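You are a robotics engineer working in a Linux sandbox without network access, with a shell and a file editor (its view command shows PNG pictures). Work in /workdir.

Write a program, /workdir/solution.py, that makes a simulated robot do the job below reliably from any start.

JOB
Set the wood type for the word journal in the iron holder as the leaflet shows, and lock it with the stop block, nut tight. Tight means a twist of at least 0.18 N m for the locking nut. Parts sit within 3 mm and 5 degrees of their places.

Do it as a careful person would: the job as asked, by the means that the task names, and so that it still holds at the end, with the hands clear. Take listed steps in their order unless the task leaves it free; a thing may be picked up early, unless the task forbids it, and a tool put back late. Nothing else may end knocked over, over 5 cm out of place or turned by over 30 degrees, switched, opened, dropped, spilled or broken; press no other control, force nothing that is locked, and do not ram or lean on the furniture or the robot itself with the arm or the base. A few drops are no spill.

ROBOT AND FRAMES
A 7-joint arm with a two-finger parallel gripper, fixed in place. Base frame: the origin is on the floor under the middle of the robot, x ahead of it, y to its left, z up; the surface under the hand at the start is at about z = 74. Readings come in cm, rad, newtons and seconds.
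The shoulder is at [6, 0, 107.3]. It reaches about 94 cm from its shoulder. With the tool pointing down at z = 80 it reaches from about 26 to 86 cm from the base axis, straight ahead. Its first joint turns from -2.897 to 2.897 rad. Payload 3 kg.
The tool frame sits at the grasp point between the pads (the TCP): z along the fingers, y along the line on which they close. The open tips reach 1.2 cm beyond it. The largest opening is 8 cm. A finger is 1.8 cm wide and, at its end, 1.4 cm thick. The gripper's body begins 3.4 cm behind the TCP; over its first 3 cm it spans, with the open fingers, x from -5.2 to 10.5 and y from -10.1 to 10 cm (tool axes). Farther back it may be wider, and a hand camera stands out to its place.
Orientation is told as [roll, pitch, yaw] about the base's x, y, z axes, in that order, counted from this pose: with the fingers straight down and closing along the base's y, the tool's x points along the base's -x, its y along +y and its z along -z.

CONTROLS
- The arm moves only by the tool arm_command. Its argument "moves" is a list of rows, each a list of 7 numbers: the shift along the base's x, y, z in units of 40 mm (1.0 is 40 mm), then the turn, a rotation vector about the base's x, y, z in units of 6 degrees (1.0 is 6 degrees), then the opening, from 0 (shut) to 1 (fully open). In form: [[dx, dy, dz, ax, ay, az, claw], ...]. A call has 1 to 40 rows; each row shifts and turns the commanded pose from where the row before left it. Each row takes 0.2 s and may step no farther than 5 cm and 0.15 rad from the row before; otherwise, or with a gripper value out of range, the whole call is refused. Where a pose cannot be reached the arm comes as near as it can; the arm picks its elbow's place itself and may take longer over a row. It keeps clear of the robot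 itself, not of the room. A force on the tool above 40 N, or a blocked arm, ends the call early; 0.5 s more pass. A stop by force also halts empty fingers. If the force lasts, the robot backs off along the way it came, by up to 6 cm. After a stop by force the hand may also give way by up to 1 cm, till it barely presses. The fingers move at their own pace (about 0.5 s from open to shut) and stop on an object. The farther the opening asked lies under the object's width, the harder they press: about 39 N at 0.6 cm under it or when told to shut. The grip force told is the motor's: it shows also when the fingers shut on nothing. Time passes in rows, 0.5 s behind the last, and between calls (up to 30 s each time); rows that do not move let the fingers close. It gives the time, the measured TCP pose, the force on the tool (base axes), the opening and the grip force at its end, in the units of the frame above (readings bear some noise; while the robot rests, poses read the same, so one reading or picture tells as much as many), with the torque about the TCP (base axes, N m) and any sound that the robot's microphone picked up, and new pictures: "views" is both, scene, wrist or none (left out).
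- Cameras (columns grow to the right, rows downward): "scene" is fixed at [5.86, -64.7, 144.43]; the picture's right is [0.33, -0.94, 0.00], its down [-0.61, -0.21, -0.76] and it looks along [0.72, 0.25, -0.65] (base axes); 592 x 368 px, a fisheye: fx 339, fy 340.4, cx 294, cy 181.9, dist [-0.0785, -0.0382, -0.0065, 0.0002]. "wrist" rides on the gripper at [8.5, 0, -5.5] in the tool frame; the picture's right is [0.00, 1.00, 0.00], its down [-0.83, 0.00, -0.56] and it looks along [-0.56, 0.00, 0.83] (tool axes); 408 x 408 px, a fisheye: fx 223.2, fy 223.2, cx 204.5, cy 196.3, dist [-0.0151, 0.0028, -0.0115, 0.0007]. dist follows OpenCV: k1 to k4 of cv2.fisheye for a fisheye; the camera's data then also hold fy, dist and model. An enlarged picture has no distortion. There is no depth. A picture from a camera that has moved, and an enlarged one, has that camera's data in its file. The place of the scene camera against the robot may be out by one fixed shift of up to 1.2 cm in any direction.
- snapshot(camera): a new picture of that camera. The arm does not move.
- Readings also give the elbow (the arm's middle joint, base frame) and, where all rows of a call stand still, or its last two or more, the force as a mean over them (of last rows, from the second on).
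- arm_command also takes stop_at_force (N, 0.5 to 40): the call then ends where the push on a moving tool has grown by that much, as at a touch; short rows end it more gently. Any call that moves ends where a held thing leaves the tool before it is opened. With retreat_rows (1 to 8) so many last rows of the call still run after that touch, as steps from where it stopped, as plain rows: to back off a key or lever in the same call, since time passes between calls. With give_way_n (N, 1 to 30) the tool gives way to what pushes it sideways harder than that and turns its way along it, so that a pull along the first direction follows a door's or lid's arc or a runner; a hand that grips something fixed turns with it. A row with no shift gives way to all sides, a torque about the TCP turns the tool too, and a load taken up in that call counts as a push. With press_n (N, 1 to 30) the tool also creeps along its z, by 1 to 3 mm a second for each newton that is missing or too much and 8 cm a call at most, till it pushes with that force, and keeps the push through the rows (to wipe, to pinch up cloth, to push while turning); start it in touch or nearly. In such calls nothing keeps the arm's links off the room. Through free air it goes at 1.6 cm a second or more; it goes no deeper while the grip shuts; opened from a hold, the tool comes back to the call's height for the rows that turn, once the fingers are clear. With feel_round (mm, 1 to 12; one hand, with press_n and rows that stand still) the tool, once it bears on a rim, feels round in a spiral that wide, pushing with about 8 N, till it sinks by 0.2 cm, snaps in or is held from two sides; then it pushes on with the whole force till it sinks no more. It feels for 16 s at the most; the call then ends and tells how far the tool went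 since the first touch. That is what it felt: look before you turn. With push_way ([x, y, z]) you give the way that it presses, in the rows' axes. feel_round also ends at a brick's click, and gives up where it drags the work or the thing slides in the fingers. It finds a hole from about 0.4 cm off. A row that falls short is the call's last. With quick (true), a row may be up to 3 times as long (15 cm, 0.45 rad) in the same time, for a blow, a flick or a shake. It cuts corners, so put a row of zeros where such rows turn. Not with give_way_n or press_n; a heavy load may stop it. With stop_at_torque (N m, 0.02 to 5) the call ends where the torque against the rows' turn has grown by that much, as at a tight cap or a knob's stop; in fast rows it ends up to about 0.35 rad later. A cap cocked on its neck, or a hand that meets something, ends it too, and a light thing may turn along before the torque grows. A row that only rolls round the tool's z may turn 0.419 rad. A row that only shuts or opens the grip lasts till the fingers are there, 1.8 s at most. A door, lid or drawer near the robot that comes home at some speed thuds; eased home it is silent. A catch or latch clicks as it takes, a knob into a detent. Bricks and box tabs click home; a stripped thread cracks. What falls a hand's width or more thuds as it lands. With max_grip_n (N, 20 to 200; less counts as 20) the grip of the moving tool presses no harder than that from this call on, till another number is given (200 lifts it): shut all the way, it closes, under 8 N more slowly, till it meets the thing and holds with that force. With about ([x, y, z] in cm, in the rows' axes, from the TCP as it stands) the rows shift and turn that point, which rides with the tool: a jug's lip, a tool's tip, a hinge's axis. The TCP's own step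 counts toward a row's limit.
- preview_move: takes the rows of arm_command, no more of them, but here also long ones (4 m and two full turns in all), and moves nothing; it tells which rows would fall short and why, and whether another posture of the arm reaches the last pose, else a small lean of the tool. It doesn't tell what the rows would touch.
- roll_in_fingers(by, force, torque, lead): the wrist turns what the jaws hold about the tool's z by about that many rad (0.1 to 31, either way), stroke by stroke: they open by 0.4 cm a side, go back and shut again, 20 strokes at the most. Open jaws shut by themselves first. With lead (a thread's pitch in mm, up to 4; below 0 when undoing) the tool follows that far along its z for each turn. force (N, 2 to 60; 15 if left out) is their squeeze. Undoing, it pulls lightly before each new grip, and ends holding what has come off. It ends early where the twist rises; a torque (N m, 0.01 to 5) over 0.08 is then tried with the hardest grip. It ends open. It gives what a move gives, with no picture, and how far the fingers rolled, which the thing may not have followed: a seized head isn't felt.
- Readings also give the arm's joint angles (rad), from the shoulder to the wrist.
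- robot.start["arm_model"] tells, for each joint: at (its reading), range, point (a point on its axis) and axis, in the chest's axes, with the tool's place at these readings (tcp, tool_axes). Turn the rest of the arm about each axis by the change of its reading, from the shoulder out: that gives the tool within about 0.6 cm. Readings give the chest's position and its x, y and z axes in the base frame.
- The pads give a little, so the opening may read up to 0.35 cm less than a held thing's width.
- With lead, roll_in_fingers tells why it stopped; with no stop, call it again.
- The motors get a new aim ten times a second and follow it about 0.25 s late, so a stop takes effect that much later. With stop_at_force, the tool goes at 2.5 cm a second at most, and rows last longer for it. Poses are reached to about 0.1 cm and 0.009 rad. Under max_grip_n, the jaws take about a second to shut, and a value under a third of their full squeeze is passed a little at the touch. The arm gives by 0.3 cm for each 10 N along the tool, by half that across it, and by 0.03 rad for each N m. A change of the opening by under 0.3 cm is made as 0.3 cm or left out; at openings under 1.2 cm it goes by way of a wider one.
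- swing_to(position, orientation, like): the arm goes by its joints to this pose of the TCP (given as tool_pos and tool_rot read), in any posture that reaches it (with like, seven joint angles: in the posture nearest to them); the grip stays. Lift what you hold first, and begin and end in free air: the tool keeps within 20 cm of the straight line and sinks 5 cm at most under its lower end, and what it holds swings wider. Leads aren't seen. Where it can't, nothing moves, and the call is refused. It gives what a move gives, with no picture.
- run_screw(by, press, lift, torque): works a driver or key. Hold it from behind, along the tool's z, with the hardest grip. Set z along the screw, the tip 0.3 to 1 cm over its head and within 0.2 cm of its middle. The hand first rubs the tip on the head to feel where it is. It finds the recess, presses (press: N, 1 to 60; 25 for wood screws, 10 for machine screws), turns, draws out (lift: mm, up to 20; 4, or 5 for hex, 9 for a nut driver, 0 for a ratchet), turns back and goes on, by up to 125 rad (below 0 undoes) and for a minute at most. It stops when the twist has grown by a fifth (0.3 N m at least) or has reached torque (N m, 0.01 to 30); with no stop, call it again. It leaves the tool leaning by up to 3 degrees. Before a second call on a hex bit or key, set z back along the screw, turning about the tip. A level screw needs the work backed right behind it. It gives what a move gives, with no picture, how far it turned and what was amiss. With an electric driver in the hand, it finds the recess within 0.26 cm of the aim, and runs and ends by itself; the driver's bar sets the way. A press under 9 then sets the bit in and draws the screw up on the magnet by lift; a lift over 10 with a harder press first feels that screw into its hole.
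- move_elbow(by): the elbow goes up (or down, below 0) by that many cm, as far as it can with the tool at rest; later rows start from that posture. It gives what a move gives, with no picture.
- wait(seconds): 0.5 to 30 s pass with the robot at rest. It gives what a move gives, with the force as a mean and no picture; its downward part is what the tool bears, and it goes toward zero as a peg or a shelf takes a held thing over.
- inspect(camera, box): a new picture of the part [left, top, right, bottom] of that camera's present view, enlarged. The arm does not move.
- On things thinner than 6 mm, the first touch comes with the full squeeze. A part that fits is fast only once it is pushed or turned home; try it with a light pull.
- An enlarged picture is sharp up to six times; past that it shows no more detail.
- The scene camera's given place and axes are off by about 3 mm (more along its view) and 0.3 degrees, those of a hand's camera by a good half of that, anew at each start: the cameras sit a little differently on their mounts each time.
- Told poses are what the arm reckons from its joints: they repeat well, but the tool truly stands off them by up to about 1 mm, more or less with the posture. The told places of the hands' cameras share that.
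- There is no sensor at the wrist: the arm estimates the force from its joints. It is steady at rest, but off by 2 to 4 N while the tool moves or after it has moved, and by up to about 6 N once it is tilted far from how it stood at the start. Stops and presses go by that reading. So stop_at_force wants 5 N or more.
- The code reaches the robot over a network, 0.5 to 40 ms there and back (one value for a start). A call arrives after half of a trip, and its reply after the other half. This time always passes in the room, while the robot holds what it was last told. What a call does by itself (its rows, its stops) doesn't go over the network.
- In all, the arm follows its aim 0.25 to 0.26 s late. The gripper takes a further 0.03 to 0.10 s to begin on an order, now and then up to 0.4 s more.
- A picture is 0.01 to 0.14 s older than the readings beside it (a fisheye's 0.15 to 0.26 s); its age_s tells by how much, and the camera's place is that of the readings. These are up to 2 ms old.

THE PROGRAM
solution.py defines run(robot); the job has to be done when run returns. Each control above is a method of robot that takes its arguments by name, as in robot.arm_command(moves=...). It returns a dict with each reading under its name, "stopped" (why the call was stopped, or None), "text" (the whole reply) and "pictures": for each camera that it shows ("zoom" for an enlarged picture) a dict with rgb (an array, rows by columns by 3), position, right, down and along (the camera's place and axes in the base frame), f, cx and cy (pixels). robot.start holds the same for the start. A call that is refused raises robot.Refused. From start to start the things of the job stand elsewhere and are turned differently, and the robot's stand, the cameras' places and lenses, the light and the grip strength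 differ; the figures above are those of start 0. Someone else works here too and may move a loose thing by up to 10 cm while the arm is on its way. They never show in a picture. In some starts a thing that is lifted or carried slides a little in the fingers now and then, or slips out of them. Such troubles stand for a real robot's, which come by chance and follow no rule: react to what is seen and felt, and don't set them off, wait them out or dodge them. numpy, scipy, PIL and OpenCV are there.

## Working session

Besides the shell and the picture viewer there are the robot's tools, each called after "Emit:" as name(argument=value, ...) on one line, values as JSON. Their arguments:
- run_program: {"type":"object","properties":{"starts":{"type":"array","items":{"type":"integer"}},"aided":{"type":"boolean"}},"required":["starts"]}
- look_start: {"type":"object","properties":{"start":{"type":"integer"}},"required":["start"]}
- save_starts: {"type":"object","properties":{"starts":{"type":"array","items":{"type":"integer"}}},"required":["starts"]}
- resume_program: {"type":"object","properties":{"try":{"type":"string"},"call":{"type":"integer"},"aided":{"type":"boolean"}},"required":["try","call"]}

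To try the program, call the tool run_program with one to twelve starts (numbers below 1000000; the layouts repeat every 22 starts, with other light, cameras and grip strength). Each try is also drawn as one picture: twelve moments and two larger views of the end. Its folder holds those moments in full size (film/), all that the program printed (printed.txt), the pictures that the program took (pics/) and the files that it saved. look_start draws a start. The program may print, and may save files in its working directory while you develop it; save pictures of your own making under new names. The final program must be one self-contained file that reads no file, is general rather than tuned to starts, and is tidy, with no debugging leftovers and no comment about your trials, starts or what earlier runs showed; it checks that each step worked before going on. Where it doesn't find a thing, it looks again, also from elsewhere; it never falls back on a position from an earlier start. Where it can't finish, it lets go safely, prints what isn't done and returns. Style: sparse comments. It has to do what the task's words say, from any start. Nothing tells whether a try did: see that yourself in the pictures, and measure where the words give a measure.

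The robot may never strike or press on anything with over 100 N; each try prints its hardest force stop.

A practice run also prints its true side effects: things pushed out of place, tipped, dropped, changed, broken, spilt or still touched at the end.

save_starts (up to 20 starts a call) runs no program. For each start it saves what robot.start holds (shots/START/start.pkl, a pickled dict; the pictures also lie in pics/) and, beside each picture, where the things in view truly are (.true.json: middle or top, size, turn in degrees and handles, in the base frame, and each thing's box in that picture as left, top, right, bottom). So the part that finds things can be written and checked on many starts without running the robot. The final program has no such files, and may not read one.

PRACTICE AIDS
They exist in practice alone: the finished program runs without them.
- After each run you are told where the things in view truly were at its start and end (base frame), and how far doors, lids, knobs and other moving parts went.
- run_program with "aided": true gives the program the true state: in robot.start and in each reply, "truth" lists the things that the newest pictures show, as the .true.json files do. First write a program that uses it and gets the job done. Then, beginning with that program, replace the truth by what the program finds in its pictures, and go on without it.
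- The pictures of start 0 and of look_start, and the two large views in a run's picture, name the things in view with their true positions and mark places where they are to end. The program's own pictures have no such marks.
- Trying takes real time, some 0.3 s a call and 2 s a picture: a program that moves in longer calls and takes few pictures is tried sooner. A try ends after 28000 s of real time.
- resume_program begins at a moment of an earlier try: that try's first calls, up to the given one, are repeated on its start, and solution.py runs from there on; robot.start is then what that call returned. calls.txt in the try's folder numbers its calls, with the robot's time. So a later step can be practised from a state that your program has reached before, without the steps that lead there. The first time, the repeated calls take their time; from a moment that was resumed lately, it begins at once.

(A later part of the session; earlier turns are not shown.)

Emit:
run_program(starts=[55,56,58,62,63,65,53,54,61,66])

```text
start 55: the program ran to its end; ended at 2588 s after 3034 calls; force stops 0; side effects: none; picture: runs/022_start55/film.png
truly, at the start (base frame, cm): letter j block middle [86.2, 30.5, 75.8], turned 149.0 degrees; letter o block middle [36.0, 65.8, 76.1], turned -27.0 degrees; letter u block middle [76.4, 16.8, 76.1], turned 132.0 degrees; letter r block middle [44.1, 65.4, 76.1], turned 82.0 degrees; letter n block middle [71.5, 38.8, 76.1], turned -168.0 degrees; letter a block middle [31.1, 54.2, 76.1], turned 128.0 degrees; letter l block middle [62.4, 48.8, 76.1], turned 79.0 degrees; flower block middle [63.2, 16.3, 75.7], turned -3.0 degrees; stop block middle [56.5, 59.9, 75.7], turned -121.0 degrees; locking nut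 middle [71.8, 47.2, 74.7], turned -132.0 degrees
truly, at the end (base frame, cm): letter j block middle [63.1, 32.3, 77.3], turned -44.0 degrees; letter o block middle [61.7, 33.6, 77.3], turned -44.0 degrees; letter u block middle [60.0, 35.3, 77.3], turned -44.0 degrees; letter r block middle [58.4, 37.0, 77.3], turned -44.0 degrees; letter n block middle [56.7, 38.6, 77.3], turned -44.0 degrees; letter a block middle [54.8, 40.5, 77.3], turned -44.0 degrees; letter l block middle [53.2, 42.1, 77.3], turned -44.0 degrees; flower block middle [51.6, 43.7, 77.3], turned 136.0 degrees; stop block middle [49.2, 46.1, 77.1], turned -45.0 degrees; locking nut middle [49.2, 46.1, 78.8], turned -109.0 degrees; letter e block middle [70.7, 26.2, 76.1], turned -45.0 degrees; iron type holder middle [55.8, 39.5, 77.0], turned -45.0 degrees; blue project board middle [57.3, 41.0, 74.4], turned -45.0 degrees; brown muslin middle [87.9, -1.6, 76.6], its own corners [[86.8, -3.5, 74.1], [94.4, -6.0, 74.8], [81.8, 0.6, 79.5], [81.7, 9.0, 74.1]], 13% lying open; type leaflet middle [75.5, 61.1, 87.3], turned -45.0 degrees
While setting the O block: stopped in row 10: the held thing left the tool; the commanded pose is now the measured one.
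While setting the nut: stopped in row 7: the held thing left the tool; the commanded pose is now the measured one.
While setting the nut: the nut is not in its place.
While setting the nut: there is no place to look at it from.
While setting the nut: there is no place to look at it from.
While setting the nut: there is no place to look at it from.
While setting the nut: there is no place to look at it from.
While setting the nut: there is no place to look at it from.
While setting the nut: there is no place to look at it from.
While setting the nut: there is no place to look at it from.
While setting the nut: there is no place to look at it from.
Gave up: the nut could not be set.
Not set: the nut.

start 56: the program ran to its end; ended at 855 s after 505 calls; force stops 0; side effects: none; picture: runs/022_start56/film.png
truly, at the start (base frame, cm): letter j block middle [60.6, -10.0, 75.2], turned 148.0 degrees; letter o block middle [66.0, 62.3, 75.8], turned 58.0 degrees; letter u block middle [75.9, -2.7, 76.1], turned 15.0 degrees; letter r block middle [73.1, 55.0, 76.1], turned -146.0 degrees; letter n block middle [70.7, 18.4, 76.1], turned 136.0 degrees; letter a block middle [63.0, 56.0, 76.1], turned 64.0 degrees; letter l block middle [72.8, 37.9, 76.1], turned -4.0 degrees; flower block middle [47.6, -2.6, 75.2], turned -155.0 degrees; stop block middle [70.1, 28.8, 75.9], turned -76.0 degrees; locking nut middle [71.2, 9.3, 75.6], turned -153.0 degrees; brown muslin middle [56.0, -23.3, 76.6], its own corners [[53.9, -23.8, 74.1], [57.5, -31.0, 74.8], [53.3, -17.4, 79.4], [59.1, -11.4, 74.1]], 13% lying open; letter e block middle [63.5, 8.5, 76.1], turned -90.0 degrees
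truly, at the end (base frame, cm): letter j block middle [62.5, 18.2, 77.3], turned -90.0 degrees; letter o block middle [62.5, 20.1, 77.3], turned -90.0 degrees; letter u block middle [62.5, 22.5, 77.3], turned -90.0 degrees; letter r block middle [62.5, 24.9, 77.3], turned -90.0 degrees; letter n block middle [62.5, 27.2, 77.3], turned -90.0 degrees; letter a block middle [62.5, 29.9, 77.3], turned -90.0 degrees; letter l block middle [62.5, 32.1, 77.3], turned -90.0 degrees; flower block middle [62.5, 34.5, 77.3], turned -90.0 degrees; stop block middle [62.5, 37.8, 77.1], turned -90.0 degrees; locking nut middle [62.5, 37.8, 78.8], turned -158.0 degrees; iron type holder middle [62.5, 28.5, 77.0], turned -90.0 degrees; letter t block middle [63.5, 48.5, 76.1], turned -90.0 degrees; blue project board middle [64.5, 28.5, 74.4], turned -90.0 degrees; type leaflet middle [90.4, 29.0, 87.3], turned -89.0 degrees; letter e block middle [63.5, 8.5, 76.1], turned -90.0 degrees
While setting the R block: stopped in row 17: the held thing left the tool; the commanded pose is now the measured one.
While setting the A block: stopped in row 23: the held thing left the tool; the commanded pose is now the measured one.
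While setting the L block: stopped in row 8: the held thing left the tool; the commanded pose is now the measured one.
The type is set and locked.

start 58: the program ran to its end; ended at 708 s after 393 calls; force stops 0; side effects: none; picture: runs/022_start58/film.png
truly, at the start (base frame, cm): letter j block middle [77.4, 23.6, 76.1], turned 63.0 degrees; letter o block middle [35.6, 61.1, 76.1], turned -90.0 degrees; letter u block middle [74.7, 32.0, 76.1], turned -39.0 degrees; letter r block middle [45.3, 68.9, 76.1], turned 87.0 degrees; letter n block middle [70.2, 46.3, 75.8], turned -176.0 degrees; letter a block middle [28.2, 57.9, 76.1], turned -15.0 degrees; letter l block middle [61.1, 42.3, 76.1], turned -135.0 degrees; flower block middle [73.7, 16.4, 75.8], turned -147.0 degrees; stop block middle [57.3, 54.2, 75.9], turned 145.0 degrees; locking nut middle [51.8, 56.8, 75.6], turned 23.0 degrees
truly, at the end (base frame, cm): letter j block middle [59.6, 35.8, 77.3], turned -45.0 degrees; letter o block middle [58.3, 37.2, 77.3], turned -45.0 degrees; letter u block middle [56.6, 38.9, 77.3], turned -45.0 degrees; letter r block middle [54.9, 40.5, 77.3], turned -45.0 degrees; letter n block middle [53.2, 42.2, 77.3], turned -45.0 degrees; letter a block middle [51.4, 44.1, 77.3], turned -45.0 degrees; letter l block middle [49.8, 45.7, 77.3], turned -45.0 degrees; flower block middle [48.1, 47.4, 77.3], turned -45.0 degrees; stop block middle [45.7, 49.7, 77.1], turned 135.0 degrees; locking nut middle [45.7, 49.7, 78.8], turned 24.0 degrees; iron type holder middle [52.3, 43.1, 77.0], turned -45.0 degrees; letter t block middle [38.9, 58.0, 76.1], turned -45.0 degrees; blue project board middle [53.8, 44.5, 74.4], turned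 -45.0 degrees; type leaflet middle [72.3, 63.6, 87.3], turned -44.0 degrees; letter e block middle [67.2, 29.7, 76.1], turned -45.0 degrees
The type is set and locked.

start 62: the program ran to its end; ended at 680 s after 391 calls; force stops 0; side effects: none; picture: runs/022_start62/film.png
truly, at the start (base frame, cm): letter j block middle [73.0, -37.5, 75.2], turned 98.0 degrees; letter o block middle [56.8, 16.6, 76.1], turned -44.0 degrees; letter u block middle [70.4, -26.7, 76.1], turned -176.0 degrees; letter r block middle [72.4, 32.7, 75.7], turned 50.0 degrees; letter n block middle [78.1, -19.2, 75.7], turned 103.0 degrees; letter a block middle [64.0, 22.8, 76.1], turned -108.0 degrees; letter l block middle [73.8, 21.0, 76.1], turned 148.0 degrees; flower block middle [57.5, -31.4, 76.1], turned -14.0 degrees; stop block middle [71.2, 11.7, 75.9], turned -90.0 degrees; locking nut middle [71.0, 6.4, 75.6], turned 10.0 degrees; letter t block middle [63.5, 18.5, 76.1], turned -90.0 degrees; yellow t-shirt middle [59.3, 50.0, 77.2], its own corners (two of the hem, then the upper outer ends) [[51.4, 49.5, 74.1], [58.6, 50.4, 74.1], [64.2, 40.1, 74.1], [53.8, 57.6, 74.1]], the middle of its top edge [67.7, 47.7, 74.5], 20% lying open; iron type holder middle [62.5, -1.5, 77.0], turned -90.0 degrees
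truly, at the end (base frame, cm): letter j block middle [62.5, -11.8, 77.3], turned -90.0 degrees; letter o block middle [62.5, -9.9, 77.3], turned -90.0 degrees; letter u block middle [62.5, -7.4, 77.3], turned -90.0 degrees; letter r block middle [62.4, -5.1, 77.3], turned -90.0 degrees; letter n block middle [62.5, -2.7, 77.3], turned -90.0 degrees; letter a block middle [62.4, -0.1, 77.3], turned -90.0 degrees; letter l block middle [62.4, 2.2, 77.3], turned -90.0 degrees; flower block middle [62.4, 4.5, 77.3], turned 90.0 degrees; stop block middle [62.4, 7.8, 77.1], turned -90.0 degrees; locking nut middle [62.4, 7.9, 78.8], turned 9.0 degrees; iron type holder middle [62.4, -1.5, 77.0], turned -90.0 degrees; letter t block middle [63.5, 18.5, 76.1], turned -90.0 degrees; blue project board middle [64.5, -1.5, 74.4], turned -90.0 degrees; type leaflet middle [90.7, -1.7, 87.3], turned -90.0 degrees; letter e block middle [63.5, -21.5, 76.1], turned -90.0 degrees
While setting the nut: the holder is not where it was.
The type is set and locked.

start 63: the program ran to its end; ended at 675 s after 390 calls; force stops 0; side effects: none; picture: runs/022_start63/film.png
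truly, at the start (base frame, cm): letter j block middle [74.3, -9.1, 76.1], turned -36.0 degrees; letter o block middle [56.9, 43.4, 76.1], turned 97.0 degrees; letter u block middle [77.2, -15.8, 75.7], turned 49.0 degrees; letter r block middle [80.7, 44.8, 75.2], turned 80.0 degrees; letter n block middle [75.7, -0.9, 76.1], turned 79.0 degrees; letter a block middle [56.2, 51.3, 76.1], turned -12.0 degrees; letter l block middle [75.1, 23.7, 76.1], turned -43.0 degrees; flower block middle [47.6, -7.7, 75.2], turned -142.0 degrees; stop block middle [78.4, 12.6, 75.5], turned 160.0 degrees; locking nut middle [70.3, 30.9, 75.6], turned -65.0 degrees; iron type holder middle [62.5, 18.5, 77.0], turned -90.0 degrees; letter t block middle [63.5, 38.5, 76.1], turned -90.0 degrees; blue project board middle [64.5, 18.5, 74.4], turned -90.0 degrees
truly, at the end (base frame, cm): letter j block middle [62.5, 8.1, 77.3], turned -90.0 degrees; letter o block middle [62.5, 10.0, 77.3], turned 90.0 degrees; letter u block middle [62.5, 12.4, 77.3], turned -90.0 degrees; letter r block middle [62.4, 14.8, 77.3], turned -90.0 degrees; letter n block middle [62.4, 17.2, 77.3], turned -90.0 degrees; letter a block middle [62.5, 19.8, 77.3], turned -90.0 degrees; letter l block middle [62.4, 22.0, 77.3], turned -90.0 degrees; flower block middle [62.5, 24.4, 77.3], turned -90.0 degrees; stop block middle [62.4, 27.7, 77.1], turned -90.0 degrees; locking nut middle [62.5, 27.7, 78.8], turned -79.0 degrees; iron type holder middle [62.5, 18.4, 77.0], turned -90.0 degrees; letter t block middle [63.5, 38.5, 76.1], turned -90.0 degrees; blue project board middle [64.5, 18.5, 74.4], turned -90.0 degrees; type leaflet middle [91.5, 18.5, 87.3], turned -90.0 degrees; letter e block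 middle [63.5, -1.5, 76.1], turned -90.0 degrees
While setting the U block: it no longer lies where it was seen.
The type is set and locked.

start 65: the program ran to its end; ended at 733 s after 417 calls; force stops 0; side effects: none; picture: runs/022_start65/film.png
truly, at the start (base frame, cm): letter j block middle [64.4, -8.6, 76.1], turned -3.0 degrees; letter o block middle [56.6, 52.9, 75.7], turned 172.0 degrees; letter u block middle [78.6, -11.7, 75.6], turned -60.0 degrees; letter r block middle [73.1, 44.7, 76.1], turned 86.0 degrees; letter n block middle [72.3, 11.6, 76.1], turned 141.0 degrees; letter a block middle [67.6, 55.1, 75.2], turned 104.0 degrees; letter l block middle [69.6, 16.3, 76.1], turned 100.0 degrees; flower block middle [54.4, -11.3, 76.1], turned -85.0 degrees; stop block middle [69.9, 29.4, 75.9], turned -36.0 degrees; locking nut middle [75.7, 39.3, 75.6], turned 56.0 degrees; letter e block middle [63.5, -1.5, 76.1], turned -90.0 degrees; iron type holder middle [62.5, 18.5, 77.0], turned -90.0 degrees; blue project board middle [64.5, 18.5, 74.4], turned -90.0 degrees; brown muslin middle [56.0, -33.3, 76.6], its own corners [[53.9, -33.8, 74.1], [57.5, -41.0, 74.8], [53.3, -27.5, 79.5], [59.1, -21.4, 74.1]], 13% lying open
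truly, at the end (base frame, cm): letter j block middle [62.4, 8.1, 77.3], turned -90.0 degrees; letter o block middle [62.4, 10.1, 77.3], turned 90.0 degrees; letter u block middle [62.4, 12.5, 77.3], turned -90.0 degrees; letter r block middle [62.5, 14.8, 77.3], turned -90.0 degrees; letter n block middle [62.5, 17.2, 77.3], turned -90.0 degrees; letter a block middle [62.5, 19.8, 77.3], turned -90.0 degrees; letter l block middle [62.5, 22.1, 77.3], turned -90.0 degrees; flower block middle [62.4, 24.4, 77.3], turned -90.0 degrees; stop block middle [62.5, 27.7, 77.1], turned -90.0 degrees; locking nut middle [62.5, 27.8, 78.8], turned 94.0 degrees; iron type holder middle [62.5, 18.5, 77.0], turned -90.0 degrees; letter t block middle [63.5, 38.5, 76.1], turned -90.0 degrees; blue project board middle [64.5, 18.5, 74.4], turned -90.0 degrees; type leaflet middle [89.6, 15.2, 87.3], turned -88.0 degrees
While setting the R block: the fingers did not get it.
The type is set and locked.

start 53: the program ran to its end; ended at 615 s after 331 calls; force stops 0; side effects: none; picture: runs/022_start53/film.png
truly, at the start (base frame, cm): letter j block middle [67.9, -34.6, 76.1], turned -173.0 degrees; letter o block middle [60.2, 25.5, 76.1], turned 47.0 degrees; letter u block middle [62.4, -46.3, 75.2], turned 21.0 degrees; letter r block middle [72.5, 27.1, 75.9], turned 23.0 degrees; letter n block middle [74.6, -28.0, 76.1], turned 151.0 degrees; letter a block middle [65.6, 30.5, 75.2], turned 83.0 degrees; letter l block middle [69.4, 4.5, 76.1], turned 125.0 degrees; flower block middle [58.9, -35.4, 76.1], turned -40.0 degrees; stop block middle [69.9, -8.7, 75.9], turned -48.0 degrees; locking nut middle [77.3, -4.1, 75.1], turned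 152.0 degrees; brown muslin middle [56.0, -58.3, 76.6], its own corners [[53.9, -58.8, 74.1], [57.5, -66.0, 74.8], [53.3, -52.5, 79.4], [59.1, -46.4, 74.1]], 13% lying open
truly, at the end (base frame, cm): letter j block middle [62.5, -16.9, 77.3], turned -90.0 degrees; letter o block middle [62.4, -14.9, 77.3], turned 90.0 degrees; letter u block middle [62.4, -12.5, 77.3], turned -90.0 degrees; letter r block middle [62.5, -10.2, 77.3], turned -90.0 degrees; letter n block middle [62.5, -7.8, 77.3], turned -90.0 degrees; letter a block middle [62.4, -5.2, 77.3], turned -90.0 degrees; letter l block middle [62.4, -2.9, 77.3], turned -90.0 degrees; flower block middle [62.5, -0.6, 77.3], turned 90.0 degrees; stop block middle [62.4, 2.8, 77.1], turned -90.0 degrees; locking nut middle [62.4, 2.8, 78.8], turned -138.0 degrees; iron type holder middle [62.4, -6.5, 77.0], turned -90.0 degrees; letter t block middle [63.5, 13.5, 76.1], turned -90.0 degrees; blue project board middle [64.5, -6.5, 74.4], turned -90.0 degrees; type leaflet middle [90.5, -8.7, 87.3], turned -92.0 degrees; letter e block middle [63.5, -26.5, 76.1], turned -90.0 degrees
The type is set and locked.

start 54: the program ran to its end; ended at 609 s after 349 calls; force stops 0; side effects: none; picture: runs/022_start54/film.png
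truly, at the start (base frame, cm): letter j block middle [61.3, -29.0, 76.1], turned 17.0 degrees; letter o block middle [58.8, 19.3, 76.1], turned 176.0 degrees; letter u block middle [73.6, -33.5, 76.1], turned 67.0 degrees; letter r block middle [74.5, 30.0, 76.1], turned -101.0 degrees; letter n block middle [72.8, -3.9, 76.1], turned -31.0 degrees; letter a block middle [62.8, 33.4, 75.2], turned -92.0 degrees; letter l block middle [78.7, 14.3, 75.2], turned 99.0 degrees; flower block middle [51.9, -28.1, 75.9], turned 46.0 degrees; stop block middle [78.0, -22.7, 75.6], turned 27.0 degrees; locking nut middle [71.6, 10.5, 75.6], turned -51.0 degrees; iron type holder middle [62.5, -1.5, 77.0], turned -90.0 degrees; blue project board middle [64.5, -1.5, 74.4], turned -90.0 degrees; letter t block middle [63.5, 18.5, 76.1], turned -90.0 degrees
truly, at the end (base frame, cm): letter j block middle [62.5, -11.8, 77.3], turned -90.0 degrees; letter o block middle [62.5, -9.9, 77.3], turned -90.0 degrees; letter u block middle [62.5, -7.5, 77.3], turned -90.0 degrees; letter r block middle [62.5, -5.1, 77.3], turned -90.0 degrees; letter n block middle [62.4, -2.8, 77.3], turned -90.0 degrees; letter a block middle [62.4, -0.2, 77.3], turned -90.0 degrees; letter l block middle [62.4, 2.1, 77.3], turned -90.0 degrees; flower block middle [62.4, 4.5, 77.3], turned 90.0 degrees; stop block middle [62.4, 7.8, 77.1], turned 90.0 degrees; locking nut middle [62.4, 7.8, 78.8], turned -52.0 degrees; iron type holder middle [62.5, -1.5, 77.0], turned -90.0 degrees; letter t block middle [63.5, 18.5, 76.1], turned -90.0 degrees; blue project board middle [64.5, -1.5, 74.4], turned -90.0 degrees; type leaflet middle [91.5, -1.5, 87.3], turned -90.0 degrees; letter e block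 middle [63.5, -21.5, 76.1], turned -90.0 degrees
The type is set and locked.

start 61: the program ran to its end; ended at 591 s after 346 calls; force stops 0; side effects: none; picture: runs/022_start61/film.png
truly, at the start (base frame, cm): letter j block middle [62.2, -33.8, 76.1], turned -63.0 degrees; letter o block middle [55.3, 29.5, 76.1], turned -4.0 degrees; letter u block middle [75.5, -32.2, 76.1], turned -164.0 degrees; letter r block middle [73.3, 23.2, 76.1], turned 116.0 degrees; letter n block middle [70.9, -3.7, 76.1], turned -134.0 degrees; letter a block middle [65.8, 25.6, 76.1], turned -169.0 degrees; letter l block middle [78.5, 19.7, 75.2], turned -86.0 degrees; flower block middle [49.4, -29.8, 75.2], turned 26.0 degrees; stop block middle [77.6, -2.4, 75.6], turned 36.0 degrees; locking nut middle [75.3, -10.4, 75.6], turned 165.0 degrees
truly, at the end (base frame, cm): letter j block middle [62.5, -11.8, 77.3], turned -90.0 degrees; letter o block middle [62.5, -9.9, 77.3], turned -90.0 degrees; letter u block middle [62.4, -7.5, 77.3], turned -90.0 degrees; letter r block middle [62.4, -5.2, 77.3], turned -90.0 degrees; letter n block middle [62.4, -2.8, 77.3], turned -90.0 degrees; letter a block middle [62.4, -0.2, 77.3], turned -90.0 degrees; letter l block middle [62.3, 2.1, 77.3], turned -90.0 degrees; flower block middle [62.3, 4.5, 77.3], turned 91.0 degrees; stop block middle [62.3, 7.8, 77.1], turned 90.0 degrees; locking nut middle [62.3, 7.8, 78.8], turned -157.0 degrees; iron type holder middle [62.4, -1.5, 77.0], turned -90.0 degrees; letter t block middle [63.5, 18.5, 76.1], turned -90.0 degrees; blue project board middle [64.5, -1.5, 74.4], turned -90.0 degrees; type leaflet middle [91.5, -1.5, 87.3], turned -90.0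 degrees; letter e block middle [63.5, -21.5, 76.1], turned -90.0 degrees
The type is set and locked.

start 66: the program ran to its end; ended at 685 s after 374 calls; force stops 0; side effects: none; picture: runs/022_start66/film.png
truly, at the start (base frame, cm): letter j block middle [72.1, 42.3, 76.1], turned 145.0 degrees; letter o block middle [23.7, 66.3, 76.1], turned -7.0 degrees; letter u block middle [79.1, 41.0, 75.2], turned 63.0 degrees; letter r block middle [34.2, 80.8, 76.1], turned -149.0 degrees; letter n block middle [65.8, 47.0, 76.1], turned -110.0 degrees; letter a block middle [23.3, 73.6, 76.1], turned 164.0 degrees; letter l block middle [55.6, 50.4, 76.1], turned 22.0 degrees; flower block middle [64.8, 23.8, 76.1], turned 45.0 degrees; stop block middle [62.2, 52.8, 75.9], turned -167.0 degrees; locking nut middle [41.4, 69.1, 75.6], turned -116.0 degrees; iron type holder middle [45.3, 50.2, 77.0], turned -45.0 degrees; blue project board middle [46.7, 51.6, 74.4], turned -45.0 degrees; letter t block middle [31.8, 65.1, 76.1], turned -45.0 degrees; letter e block middle [60.1, 36.8, 76.1], turned -45.0 degrees; type leaflet middle [61.8, 73.9, 87.3], turned -45.0 degrees
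truly, at the end (base frame, cm): letter j block middle [52.5, 42.9, 77.3], turned -45.0 degrees; letter o block middle [51.2, 44.2, 77.3], turned -45.0 degrees; letter u block middle [49.5, 46.0, 77.3], turned -45.0 degrees; letter r block middle [47.8, 47.6, 77.3], turned -45.0 degrees; letter n block middle [46.1, 49.3, 77.3], turned -45.0 degrees; letter a block middle [44.3, 51.1, 77.3], turned -45.0 degrees; letter l block middle [42.7, 52.8, 77.3], turned -45.0 degrees; flower block middle [41.1, 54.5, 77.3], turned 135.0 degrees; stop block middle [38.7, 56.8, 77.1], turned -44.0 degrees; locking nut middle [38.7, 56.8, 78.8], turned -93.0 degrees; iron type holder middle [45.3, 50.2, 77.0], turned -45.0 degrees; letter t block middle [31.8, 65.0, 76.1], turned -45.0 degrees; blue project board middle [46.7, 51.6, 74.4], turned -45.0 degrees; type leaflet middle [61.8, 73.9, 87.3], turned -45.0 degrees; letter e block middle [60.1, 36.8, 76.1], turned -45.0 degrees
While setting the O block: stopped in row 8: the held thing left the tool; the commanded pose is now the measured one.
The type is set and locked.
```

```bash
cd /workdir; awk '$1>480 && $1<1250' runs/022_start55/trace.txt | grep -v "seated [JOURNAL] " | cut -c1-150 | head -90
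```

```text
484.1 down [0.05,0.05,2.73] [0.1,0.2,1.6] True
485.6 down [0.03,0.02,2.73] [-0.5,0.1,1.7] True
491.5 felt [-0.15,0.04,-0.24] stopped in row 3: it sank and bears again, or is held from two sides; the commanded pose is now the measured one
494.8 seated flower 0.51 [0.07,0.03,0.0] [-0.0,0.0,0.66]
494.8 seated stop 0.78 [0.04,0.06,-0.0] [0.0,-0.0,-0.16]
496.9 saw 1 [5.95,16.59,-0.13] nut 0.86 4.66 [71.83,47.15,74.57]
501.7 saw 2 [5.96,16.64,-0.19] nut 0.83 2.18 [71.89,47.12,74.7]
501.7 examined nut 0.83 0.81 0.0 [71.9,47.1,74.75]
501.7 shift nut 0.4 4.16 [0.14,0.24,-0.96]
504.6 hover 0.91 [0.04,0.01,-0.1]
509.6 gripped 2.46 27.0 2.56 [0.05,0.04,-0.01] [0.2,1.5,-0.3]
511.6 !! While setting the nut: stopped in row 7: the held thing left the tool; the commanded pose is now the measured one.
516.9 holder 0.37 [0.07,0.01] 0.03
518.6 seated flower 0.42 [0.07,-0.01,0.0] [-0.0,0.0,-0.12]
518.6 seated stop 0.83 [-0.03,-0.02,-0.0] [0.0,0.0,-0.0]
523.1 saw 1 [5.98,16.71,-0.14] nut 0.86 4.55 [71.93,47.06,74.57]
527.9 saw 2 [6.08,16.64,-0.18] nut 0.84 3.09 [71.97,47.02,74.73]
527.9 examined nut 0.84 0.84 0.0 [71.99,47.02,74.75]
527.9 shift nut 0.4 4.16 [0.14,0.24,-0.96]
530.7 hover 0.91 [0.08,0.05,-0.08]
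535.4 gripped 2.38 27.1 2.56 [0.02,0.02,-0.06] [0.1,1.3,0.7]
544.2 put [0.04,0.04,0.04] [0.9,0.4,-0.6] None [-23.91,-6.48,1.55]
549.7 saw 1 [-23.97,-6.4,0.81] nut 0.86 5.09 [34.49,52.07,75.47]
553.2 saw 2 [-23.94,-6.32,0.62] nut 0.82 2.15 [34.51,52.02,75.52]
553.2 examined nut 0.82 0.84 2.15 [34.51,52.02,75.52]
553.2 square 0.01 4.16
557.6 hover 0.91 [-0.08,-0.0,0.01]
562.2 gripped 2.5 27.3 2.56 [-0.04,0.01,-0.01] [-1.2,0.6,-0.1]
566.1 in hand 0.91 [-0.04,0.01,0.12] [0.0,-0.0,0.0]
566.1 holder 0.41 [0.01,-0.01] -0.0
573.6 down [0.02,-0.02,0.01] [0.1,0.5,0.6] True
635.5 rolled 0.44 19.55 3.98 None
714.0 rolled 0.11 18.26 3.71 the twist at the wrist rose to the torque asked for
785.5 rolled 0.11 11.35 3.74 None
846.5 rolled -0.06 9.43 4.02 None
861.2 rolled 0.05 0.84 3.9 the twist at the wrist rose to the torque asked for
864.6 seated nut 0.84 [0.01,-0.25,-0.0] [-0.0,-0.0,0.4]
864.6 !! While setting the nut: the nut is not in its place.
867.5 holder 0.36 [0.03,-0.06] 0.39
869.2 seated flower 0.48 [0.03,-0.14,0.0] [-0.0,0.0,1.39]
869.2 seated stop 0.87 [-0.05,-0.09,-0.0] [0.0,-0.0,0.3]
871.0 saw 1 [-9.28,-0.0,3.95]
903.8 saw 1 [-19.95,-39.9,0.8] T 0.54 170.89 [11.42,25.22,75.12]
915.2 saw 1 [57.88,-40.32,0.8] T 0.35 88.83 [65.43,-29.0,75.07]
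930.6 saw 1 [-20.03,1.01,1.08] T 0.86 0.92 [42.49,54.38,76.06]
930.6 examined T 0.86 0.88 0.0 [42.48,54.39,76.05]
933.9 saw 1 [19.96,0.96,1.14] E 0.82 0.88 [70.73,26.09,76.05]
933.9 examined E 0.82 0.88 0.0 [70.73,26.1,76.05]
961.0 saw 1 [-49.26,-42.09,0.8] T 0.5 180.0 [-8.5,42.69,75.16]
961.0 saw 1 [-46.85,-41.95,0.8] T 0.53 175.63 [-7.08,41.38,75.16]
961.0 saw 1 [-44.52,-41.6,0.8] T 0.51 179.8 [-7.37,41.91,75.15]
961.0 saw 1 [-51.45,-41.31,0.8] T 0.59 177.23 [-9.33,44.6,75.21]
970.5 saw 1 [-32.26,-42.09,0.8] T 0.5 179.06 [3.56,30.16,75.18]
970.5 saw 1 [-34.59,-42.02,0.8] T 0.51 178.77 [-0.52,34.72,75.18]
970.5 saw 1 [-29.85,-41.95,0.8] T 0.51 178.39 [5.28,29.09,75.16]
970.5 saw 1 [-36.92,-41.81,0.8] T 0.54 177.44 [-0.74,34.83,75.15]
970.5 saw 1 [-27.52,-41.6,0.8] T 0.54 93.1 [7.52,27.9,75.1]
970.5 saw 1 [-39.19,-41.38,0.8] T 0.54 176.8 [-2.28,37.55,75.24]
984.1 saw 1 [-10.33,-42.02,0.8] T 0.56 177.99 [18.25,16.51,75.12]
984.1 saw 1 [-7.92,-41.88,0.8] T 0.56 178.29 [20.9,12.96,75.13]
984.1 saw 1 [-12.59,-41.6,0.8] T 0.57 176.06 [18.39,17.51,75.26]
984.1 saw 1 [-5.59,-41.53,0.8] T 0.64 177.31 [23.17,13.33,75.16]
984.1 saw 1 [-16.48,-41.38,0.8] T 0.59 89.01 [12.98,22.7,75.03]
995.3 saw 1 [12.31,-41.95,0.8] T 0.63 172.74 [36.19,0.26,75.09]
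995.3 saw 1 [9.9,-41.95,0.8] T 0.51 176.89 [32.29,3.75,75.21]
995.3 saw 1 [14.64,-41.74,0.8] T 0.51 85.14 [36.43,-3.19,75.02]
995.3 saw 1 [7.5,-41.81,0.8] T 0.54 84.02 [31.76,2.2,75.07]
995.3 saw 1 [5.24,-41.38,0.8] T 0.63 173.02 [29.05,7.4,75.11]
995.3 saw 1 [16.97,-41.38,0.8] T 0.52 177.96 [38.35,-4.13,75.15]
1008.5 saw 1 [31.13,-42.02,0.8] T 0.55 178.89 [49.08,-13.78,75.24]
1008.5 saw 1 [28.72,-41.74,0.8] T 0.5 179.78 [46.31,-11.86,75.17]
1008.5 saw 1 [26.46,-41.31,0.8] T 0.56 176.17 [45.93,-10.68,75.19]
1008.5 saw 1 [40.18,-41.17,0.8] T 0.6 179.8 [52.79,-17.14,75.16]
1017.7 saw 1 [50.74,-42.09,0.8] T 0.56 170.64 [62.2,-28.46,75.18]
1017.7 saw 1 [48.41,-42.02,0.8] T 0.5 180.0 [60.87,-26.85,75.16]
1017.7 saw 1 [53.15,-41.95,0.8] T 0.56 171.17 [62.24,-28.41,75.18]
1017.7 saw 1 [46.08,-41.81,0.8] T 0.51 178.91 [59.46,-25.04,75.17]
1017.7 saw 1 [55.48,-41.6,0.8] T 0.66 177.34 [63.99,-27.81,75.18]
1017.7 saw 1 [43.81,-41.38,0.8] T 0.57 177.85 [57.36,-22.09,75.12]
1037.6 saw 1 [20.0,0.97,1.15] E 0.8 0.57 [70.79,26.05,76.1]
1037.6 examined E 0.8 0.9 0.0 [70.79,26.06,76.05]
1037.6 !! While setting the nut: there is no place to look at it from.
1045.5 holder 0.51 [0.07,-0.04] 0.25
1047.2 seated flower 0.46 [0.04,-0.15,0.0] [-0.0,0.0,1.27]
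1047.2 seated stop 0.75 [-0.06,-0.21,-0.0] [0.0,-0.0,0.18]
1075.1 saw 1 [-19.87,-39.83,0.8] T 0.55 170.58 [11.4,25.36,75.15]
1086.6 saw 1 [58.73,-40.04,0.8] E -0.12 16.91 [66.71,-29.14,75.65]
1100.2 saw 1 [20.07,0.99,1.15] E 0.83 0.81 [70.75,26.07,76.03]
1100.2 examined E 0.83 0.88 0.0 [70.75,26.08,76.05]
1103.8 saw 1 [-19.98,1.0,1.15] T 0.85 0.88 [42.47,54.39,76.06]
```

```bash
cd /workdir && for r in runs/02[12]_*; do echo $r $(grep -A1 "in hand" $r/trace.txt | grep holder | awk '{print $3}') "| rec:" $(grep -A3 '!!' $r/trace.txt | grep " holder " | awk '{print $3}' | head -5) "| cal:" $(head -3 $r/trace.txt | grep holder | awk '{print $3}'); done; for r in runs/022_*; do echo $r $(grep "rolled" $r/trace.txt | awk '{print $4 ($6=="None"?"":"!")}') "grip" $(grep -m2 gripped $r/trace.txt | awk '{print $4}') "nut" $(grep "seated nut" $r/trace.txt | awk '{print $4,$5}') min seated $(grep seated $r/trace.txt | awk '{print $4}' | sort -n | head -3); done; grep -n "holder is not" runs/022_start62/trace.txt
```

```text
runs/021_start44 0.82 0.83 0.82 0.82 0.78 0.76 0.73 0.74 0.72 0.62 0.5 | rec: 0.5 0.52 0.48 0.71 0.48 | cal: 0.51 0.66
runs/021_start45 0.69 0.82 0.8 0.86 0.75 0.76 0.78 0.79 0.66 0.43 | rec: | cal: 0.5 0.71
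runs/021_start46 0.6 0.59 0.62 0.62 0.73 0.77 0.72 0.74 0.66 0.42 | rec: 0.54 0.48 0.5 0.45 | cal: 0.56 0.63
runs/021_start47 0.73 0.7 0.67 0.68 0.61 0.61 0.62 0.65 0.65 0.52 | rec: 0.56 | cal: 0.55 0.64
runs/021_start48 0.8 0.8 0.76 0.77 0.73 0.75 0.79 0.75 0.6 0.54 | rec: | cal: 0.56 0.77
runs/021_start51 0.72 0.69 0.69 0.63 0.83 0.59 0.72 0.63 0.61 0.46 | rec: | cal: 0.5 0.65
runs/021_start52 0.77 0.77 0.75 0.71 0.73 0.56 0.73 0.76 0.5 0.28 | rec: 0.45 | cal: 0.43 0.66
runs/022_start53 0.63 0.68 0.57 0.53 0.36 0.56 0.4 0.48 0.45 0.32 | rec: | cal: 0.38 0.66
runs/022_start54 0.72 0.75 0.73 0.68 0.73 0.61 0.74 0.67 0.39 0.4 | rec: | cal: 0.44 0.67
runs/022_start55 0.71 0.71 0.71 0.81 0.58 0.84 0.81 0.59 0.4 0.41 | rec: 0.62 0.37 0.36 | cal: 0.59 0.69
runs/022_start56 0.64 0.61 0.56 0.48 0.49 0.47 0.49 0.48 0.4 0.37 | rec: 0.55 0.5 0.5 | cal: 0.64 0.61
runs/022_start58 0.64 0.53 0.43 0.38 0.42 0.39 0.39 0.41 0.5 0.26 | rec: | cal: 0.41 0.61
runs/022_start61 0.71 0.72 0.76 0.74 0.65 0.75 0.62 0.72 0.42 0.41 | rec: | cal: 0.56 0.61
runs/022_start62 0.58 0.62 0.58 0.74 0.67 0.63 0.59 0.48 0.48 0.18 0.37 | rec: While 0.36 | cal: 0.57 0.68
runs/022_start63 0.8 0.84 0.8 0.73 0.76 0.77 0.73 0.7 0.62 0.48 | rec: 0.51 | cal: 0.53 0.72
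runs/022_start65 0.76 0.76 0.68 0.83 0.6 0.75 0.64 0.68 0.6 0.55 | rec: 0.53 | cal: 0.57 0.67
runs/022_start66 0.71 0.76 0.68 0.79 0.53 0.52 0.58 0.62 0.45 0.44 | rec: 0.52 | cal: 0.57 0.6
runs/022_start53 19.55 18.45! 5.66! grip 22.6 23.5 nut 0.86 [0.05,-0.15,-0.0] min seated 0.49 0.57 0.59
runs/022_start54 19.55 18.27! 0.02! grip 22.1 22.3 nut 0.71 [-0.08,-0.08,0.0] min seated 0.53 0.53 0.6
runs/022_start55 19.55 18.26! 11.35 9.43 0.84! grip 26.9 27.1 nut 0.84 [0.01,-0.25,-0.0] min seated 0.42 0.46 0.48
runs/022_start56 18.85 15.71 3.91! 6.35! grip 38.8 38.9 nut 0.89 [-0.02,-0.03,-0.0] min seated 0.49 0.58 0.59
runs/022_start58 19.37 15.71 3.21! 3.53! grip 34.2 33.6 nut 0.89 [0.0,-0.18,-0.0] min seated 0.47 0.57 0.6
runs/022_start61 19.55 18.26! 0.04! grip 21.0 20.9 nut 0.8 [-0.12,-0.15,-0.0] min seated 0.52 0.63 0.63
runs/022_start62 19.55 18.24! 4.94! grip 25.9 25.8 nut 0.84 [-0.01,-0.16,-0.0] min seated 0.45 0.5 0.59
runs/022_start63 19.2 15.53 3.21! 0.02! grip 36.9 37.1 nut 0.81 [0.08,-0.12,-0.0] min seated 0.55 0.59 0.6
runs/022_start65 19.02 15.71 3.21! 3.46! grip 44.6 44.8 nut 0.86 [0.04,0.02,-0.0] min seated 0.53 0.58 0.6
runs/022_start66 19.37 15.53 2.62! 0.77! grip 44.7 45.3 nut 0.87 [-0.01,-0.11,-0.0] min seated 0.6 0.65 0.65
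137:439.2 !! While setting the nut: the holder is not where it was.
```

```bash
cd /workdir && ls && wc -l src/* && cat dev/build.py && cat src/70_search*
```

```text
dev
pics
runs
shots
solution.py
src
src_bak1
src_bak2
start0
   83 src/10_geometry.py
   85 src/20_view.py
   90 src/30_models.py
   22 src/32_letters.py
   84 src/34_kinds.py
   70 src/40_fit.py
  174 src/50_recognise.py
  147 src/55_survey.py
  126 src/60_arm.py
   81 src/62_bench.py
  152 src/64_plans.py
  275 src/70_search.py
  334 src/80_job.py
 1723 total
import glob,sys
s=''.join(open(f).read() for f in sorted(glob.glob('/workdir/src/*.py')))
for f in sys.argv[1:]: s+='\n'+open(f'/workdir/dev/{f}.py').read()
compile(s,'solution','exec'); open('/workdir/solution.py','w').write(s.rstrip()+'\n'); print(len(s.splitlines()),'lines')
# ---------------------------------------------------------------- looking

class Missing(Exception):
    """Something was sought everywhere in vain."""


class Looker:
    def __init__(self, robot):
        self.arm, self.bench = Arm(robot), Bench()
        self.held = None
        self.blanks = []

    def way_to(self, goal):
        load = self.held.box.surface(1.0) if self.held else None
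        return self.bench.route(self.arm.tool, goal, self.arm.width, load)

    def travel(self, goal):
        self.go(self.way_to(goal))

    def go(self, path):
        self.arm.follow(path)
        self.arm.check()
        if np.linalg.norm(self.arm.tool.p - path[-1].p) > 1.0:
            raise Trouble('the arm fell short of its goal')

    def face(self, point, toward, distance):
        """Turns the camera on a point from about that direction; returns whether there is room and reach for it."""
        for tool in itertools.islice(viewpoints(self.bench, self.arm.tool, point, unit(toward), distance), 12):
            path = self.way_to(tool)
            if self.arm.can_follow(path):
                self.go(path)
                return True
        return False

    def slants(self):
        """Directions to look from: above, the robot's side, and the two ends of the board."""
        x, y, _ = self.bench.board.R.T
        return [Z - 0.1 * y, unit(Z - 0.8 * y), unit(Z + 0.7 * x - 0.2 * y), unit(Z - 0.7 * x - 0.2 * y)]

    def prepare(self):
        arm, bench = self.arm, self.bench
        overview = self.find_board()
        bench.leaflet = [box(-60, 60, BOARD_HALF[1] + 2, 60, -1, LEAFLET_SIZE[1]).at(bench.board)]
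        self.find_holder()
        views = self.find_leaflet()
        self.calibrate()
        for view in views:
            view.camera = view.told @ arm.mount
        bench.leaflet = leaflet_boxes(views, bench.board) or bench.leaflet
        bench.cloths = [Mounds(View(overview, arm.mount, arm.gain), bench.board, bench.leaflet)]
        bench.board = fit_board(self.survey((-33, -11, 11, 33), (-11, 9), self.slants()[0]), bench.board)

    def find_board(self):
        arm, sweep = self.arm, itertools.cycle((0, 0.8, 1.5, -0.8, -1.5))
        patches = blue_patches(View(arm.reading['pictures']['wrist']))
        for _ in range(12):
            middle = patches[0].pose.p if patches else SHOULDER + 60 * turn(Z * next(sweep)) @ X
            bearing = heading(middle - SHOULDER)
            radius = np.clip(np.linalg.norm((middle - SHOULDER)[:2]) - 14, 35, 55)
            self.go(glide(arm.tool, Pose(SHOULDER + turn(Z * bearing) @ (radius, 0, 5), attitude(bearing, 0.1))))
            picture = arm.robot.snapshot(camera='wrist')['pictures']['wrist']
            patches = blue_patches(View(picture))
            if patches and np.abs(patches[0].half[:2] - BOARD_HALF).max() < 1.3:
                board = patches[0].pose
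                self.bench.board = board @ Pose(R=turn(Z * np.pi * (board.R[:, 1] @ (board.p - SHOULDER) < 0)))
                arm.gain = table_gain(View(picture), self.bench.board)
                return picture
        raise Missing('the board')

    def find_holder(self):
        """Returns whether the holder stands elsewhere than was known."""
        arm, bench = self.arm, self.bench
        known = bench.holder
        for toward in self.slants():
            if not self.face(bench.board.p, toward, 34):
                continue
            rough = rough_holder(arm.zoom(bench.board.p, 60), bench.board)
            for guess in [known, rough] if known.p.any() else [rough]:
                bench.holder = guess or known
                if guess and self.fit_holder([arm.zoom(guess.p, 30)], (0.9, 0.6, 0.4, 0.25, 0.2), (1, 1, 0.05)):
                    if np.abs(bench.holder(HOLDER.corners) - known(HOLDER.corners)).max() > 0.3:
                        return True
                    bench.holder = known
                    return False
        raise Missing('the holder')

    def fit_holder(self, views, reaches, spread, mount_spread=(1e-5, 1e-5), least=0.3):
        """Corrects the holder's place (x, y, yaw) and the camera's mount; returns whether they fit the pictures."""
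        bench, holder, mount = self.bench, self.bench.holder, self.arm.mount
        boxes = [p.box for p in bench.row() + bench.loose + ([self.held.at(self.arm.tool)] if self.held else [])]

        def place(x, view):
            return holder.moved(holder.R[:, :2] @ x[:2], Z * x[2]), view.told @ mount @ Pose(x[3:6], turn(x[6:]))

        def edges(x, view):
            pose, view.camera = place(x, view)
            return HOLDER.edges(pose, view, boxes)

        x, (sorts, support) = fit_edges(views, edges, place, np.zeros(9), [*spread, *np.repeat(mount_spread, 3)], reaches)
        telling = (sorts == BRASS) | (sorts == RED)
        fit = support[telling].sum() / (np.count_nonzero(telling) + 10)
        trace('holder', fit, x[:2], x[2] / DEG, *([x[3:6], x[6:] / DEG] if len(views) > 1 else []))
        if fit > least:
            bench.holder, self.arm.mount = place(x, views[0])[0], mount @ Pose(x[3:6], turn(x[6:]))
        return fit > least

    def calibrate(self):
        """Looks at the holder from several sides, to place both it and the camera exactly."""
        holder, views = self.bench.holder, []
        for x, roll, lean, distance in ((9, 0, 0.4, 28), (9, 1.57, 0, 14), (-8, 1.57, 0, 14), (-8, 0, 0.4, 19),
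                                        (-8, -1.1, 0, 19)):
            point, R = holder((x, 0, 2)), attitude(heading(holder.R[:, 1]) + roll, lean)
            tool = Pose(point - R @ CAMERA(distance * Z), R)
            if spare_reach(tool) > 0 and self.bench.is_free(tool, OPEN):
                self.travel(tool)
                views.append(self.arm.zoom(point, 11))
        for widest in (1.2, 1.8, 0.6):
            if self.fit_holder(views, np.geomspace(widest, 0.08, 12), (1, 1, 0.05), (0.25, 0.004), least=0.42):
                return
        raise Trouble('the holder could not be measured')

    def find_leaflet(self):
        """Returns its pictures. Where it isn't found, all the room behind the board stays out of bounds."""
        bench = self.bench
        for middle, lean in ((0, -0.4), (10, -0.3), (-10, -0.3)):
            R, views = attitude(heading(bench.board.R[:, 1]), lean), []
            for x in (middle + 8, middle - 8):
                point = bench.board((x, 20, 9))
                self.travel(Pose(point - R @ CAMERA(42 * Z), R))
                views.append(self.arm.zoom(point, 46))
            found = leaflet_boxes(views, bench.board)
            if found:
                trace('leaflet', bench.holder.local(found[0].pose(np.array([[-1, -1, -1], [1, -1, -1], [0, -1, 1]]) * found[0].half)))
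                bench.leaflet = found
                break
        return views

    def survey(self, xs, ys, toward):
        views = []
        for i, x in enumerate(xs):
            for y in ys[::1 - i % 2 * 2]:
                point = self.bench.board((x, y, 0))
                if self.face(point, toward, 33):
                    views.append(self.scan(point, 15.6))
        return views

    def scan(self, middle, radius):
        """Brings what is known of the loose things round a point up to date; returns the picture."""
        bench = self.bench
        view = self.arm.zoom(middle, 2 * radius + 5)
        plan = Plan(view, middle * [1, 1, 0] + (bench.board.p[2] + 0.8) * Z, radius + 5, 10)
        warm = (warmth(plan.rgb) > WARM) & plan.seen
        holes = dark_spots(plan.rgb, plan.scale) * ~plan.grown(~plan.seen, 1)
        for part in bench.loose[:]:
            core = plan.behind([part.box], -0.4)
            if np.linalg.norm((part.pose.p - middle)[:2]) < radius and core.any() and plan.seen[core].all():
                if holes[core].max() < 0.08 if part.kind.name == 'stop' else warm[core].mean() < 0.5:
                    trace('gone', part.kind.name)
                    bench.loose.remove(part)
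        unknown = np.linalg.norm((plan.points - middle)[..., :2], axis=-1) < radius
        unknown &= ~plan.behind(bench.leaflet + bench.things()[1:], 0.25) & ~plan.grown(plan.opened(warm, 6.5), 0.8)
        spots = peaks(plan, plan.depth(warm & unknown), 0.5, 2.3)
        if not any(p.kind.name == 'stop' for p in bench.loose + bench.row()):
            spots += peaks(plan, holes * unknown, 0.2, 2.3)[:3]
        for point in spots:
            if all(p.box.distance(point) > 0.3 for p in bench.loose) and all(length([point, b]) > 1 for b in self.blanks):
                part = self.identify([self.picture(point)], point, bench.level(point))
                if part:
                    bench.loose.append(part)
                else:
                    self.blanks.append(point)
        return view

    def picture(self, point):
        """A picture of that place, with the known things round it left out."""
        bench = self.bench
        near = [(p.kind.shape, p.pose) for p in bench.loose + bench.row() if length([p.pose.p, point]) < 10]
        return self.arm.zoom(point, 9, near + [(RAILS, bench.holder)])

    def identify(self, views, point, ground):
        """The part that the pictures show at that point, if any; a block on its side is one not seen elsewhere."""
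        bench = self.bench
        kinds = [k for k in KINDS.values() if k.name not in bench.seated]
        readings = recognise(views, point, ground, kinds)
        if readings and readings[0].hides_letter:
            unseen = [k for k in kinds if k in TYPES and all(p.kind is not k or p.hides_letter for p in bench.loose)]
            if readings[0].kind not in unseen:
                readings = recognise(views, point, ground, unseen) or readings
        trace('saw', len(views), bench.holder.local(point), *([readings[0].kind.name, readings[0].score, readings[0].tilt / DEG, readings[0].pose.p] if readings else []))
        return next((p for p in readings[:1] if p.score > 0.55 and p.support > 0.5), None)

    def laid_flat(self, part, views, slack):
        """The part fitted as lying flat on what is under it, or None if it is too far from that."""
        kind, R = part.kind, part.pose.R
        if kind.name == 'nut' and abs(R[2, 2]) < 0.5:
            R = turn(tip_between(R[:, 2], R[:, 2] * [1, 1, 0])) @ R
        else:
            up = np.abs(R[2]).argmax()
            R = turn(tip_between(R[:, up] * np.sign(R[2, up]), Z)) @ R
        rise = self.bench.level(part.pose.p) + kind.depth(R) - part.pose.p[2]
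        if kind.wobble(part.pose.R) > 6 * DEG or abs(rise) > slack:
            return None
        sight = part.pose.p - views[-1].camera.p
        flat = refine(kind, Pose(part.pose.p + sight * rise / sight[2], R), views, COARSE[1:] + FINE, FLAT, self.bench.fittings())
        flat.score = part.score
        return flat if flat.support > part.support - 0.08 else None

    def examine(self, part):
        """Looks closely where a part was seen; returns what lies there now."""
        arm, bench, point = self.arm, self.bench, part.pose.p
        slant = part.pose.R[:, 2] * (0.8 if part.hides_letter else 0.0)
        if not any(self.face(point, Z + slant, distance) for distance in (20, 27, 34)):
            raise Trouble('there is no place to look at it from')
        bench.loose.remove(part)
        views = [self.picture(point)]
        found = self.identify(views, point, max(bench.level(point), point[2] - part.kind.depth(part.pose.R) - 0.5))
        if found:
            plain = found.kind in TYPES and found.score > 0.72 and not found.hides_letter
            plain = plain and gap(found.box.surface(2), bench.fittings()) > 0.5
            found = plain and self.laid_flat(found, views, 0.7) or self.look_again(found, views)
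        if found:
            found.views = views
            bench.loose.append(found)
            trace('examined', found.kind.name, found.score, found.support, found.tilt / DEG, found.pose.p)
        self.scan(point, 9)
        return found

    def look_again(self, part, views):
        """Adds a picture from another side, which tells how far away the part lies and how it leans."""
        point = part.pose.p
        sight = unit(views[0].camera.p - point)
        other = max(self.slants()[1:], key=lambda toward: angle_between(toward, sight) + 0.3 * (toward @ unit(SHOULDER - point)))
        if not self.face(point, other, 20):
            return part
        views.append(self.picture(point))
        part = max((refine(part.kind, part.pose.moved(d * sight), views) for d in np.arange(-1.5, 2.1, 0.5)),
                   key=lambda p: p.support)
        part = self.identify(views, part.pose.p, part.pose.p[2] - part.kind.depth(part.pose.R))
        return part and (self.laid_flat(part, views, 0.3) or part)

    def searches(self, last):
        """Looks about ever more widely, pausing each time with how doubtful a reading must be to get a closer look."""
        yield 0.0
        if last is not None and self.face(last, self.slants()[0], 33):
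            self.scan(last, 15.6)
        yield 0.0
        yield 0.6
        for toward in self.slants():
            self.blanks = []
            self.survey((-33, -11, 11, 33), (-11, 9), toward)
            yield 0.6
            self.survey((-50, -33, -11, 11, 33, 50), (-30,), toward)
            self.survey((50, -50), (-8, 14), toward)
            yield 1.0

    def locate(self, name):
        bench = self.bench

        def certainty(part):
            twins = sum(p.kind is part.kind for p in bench.loose) > 1
            return -1 - part.score if part.kind.name == name else part.score - 0.4 * (part.hides_letter or twins)

        last = next((p.pose.p for p in bench.loose if p.kind.name == name), None)
        for doubt in self.searches(last):
            examined = []
            for _ in range(15):
                part = min((p for p in bench.loose if p not in examined), key=certainty, default=None)
                if part is None or certainty(part) > doubt:
                    break
                examined.append(self.examine(part))
                if examined[-1] and examined[-1].kind.name == name:
                    return examined[-1]
        raise Missing(TITLES[name])
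```

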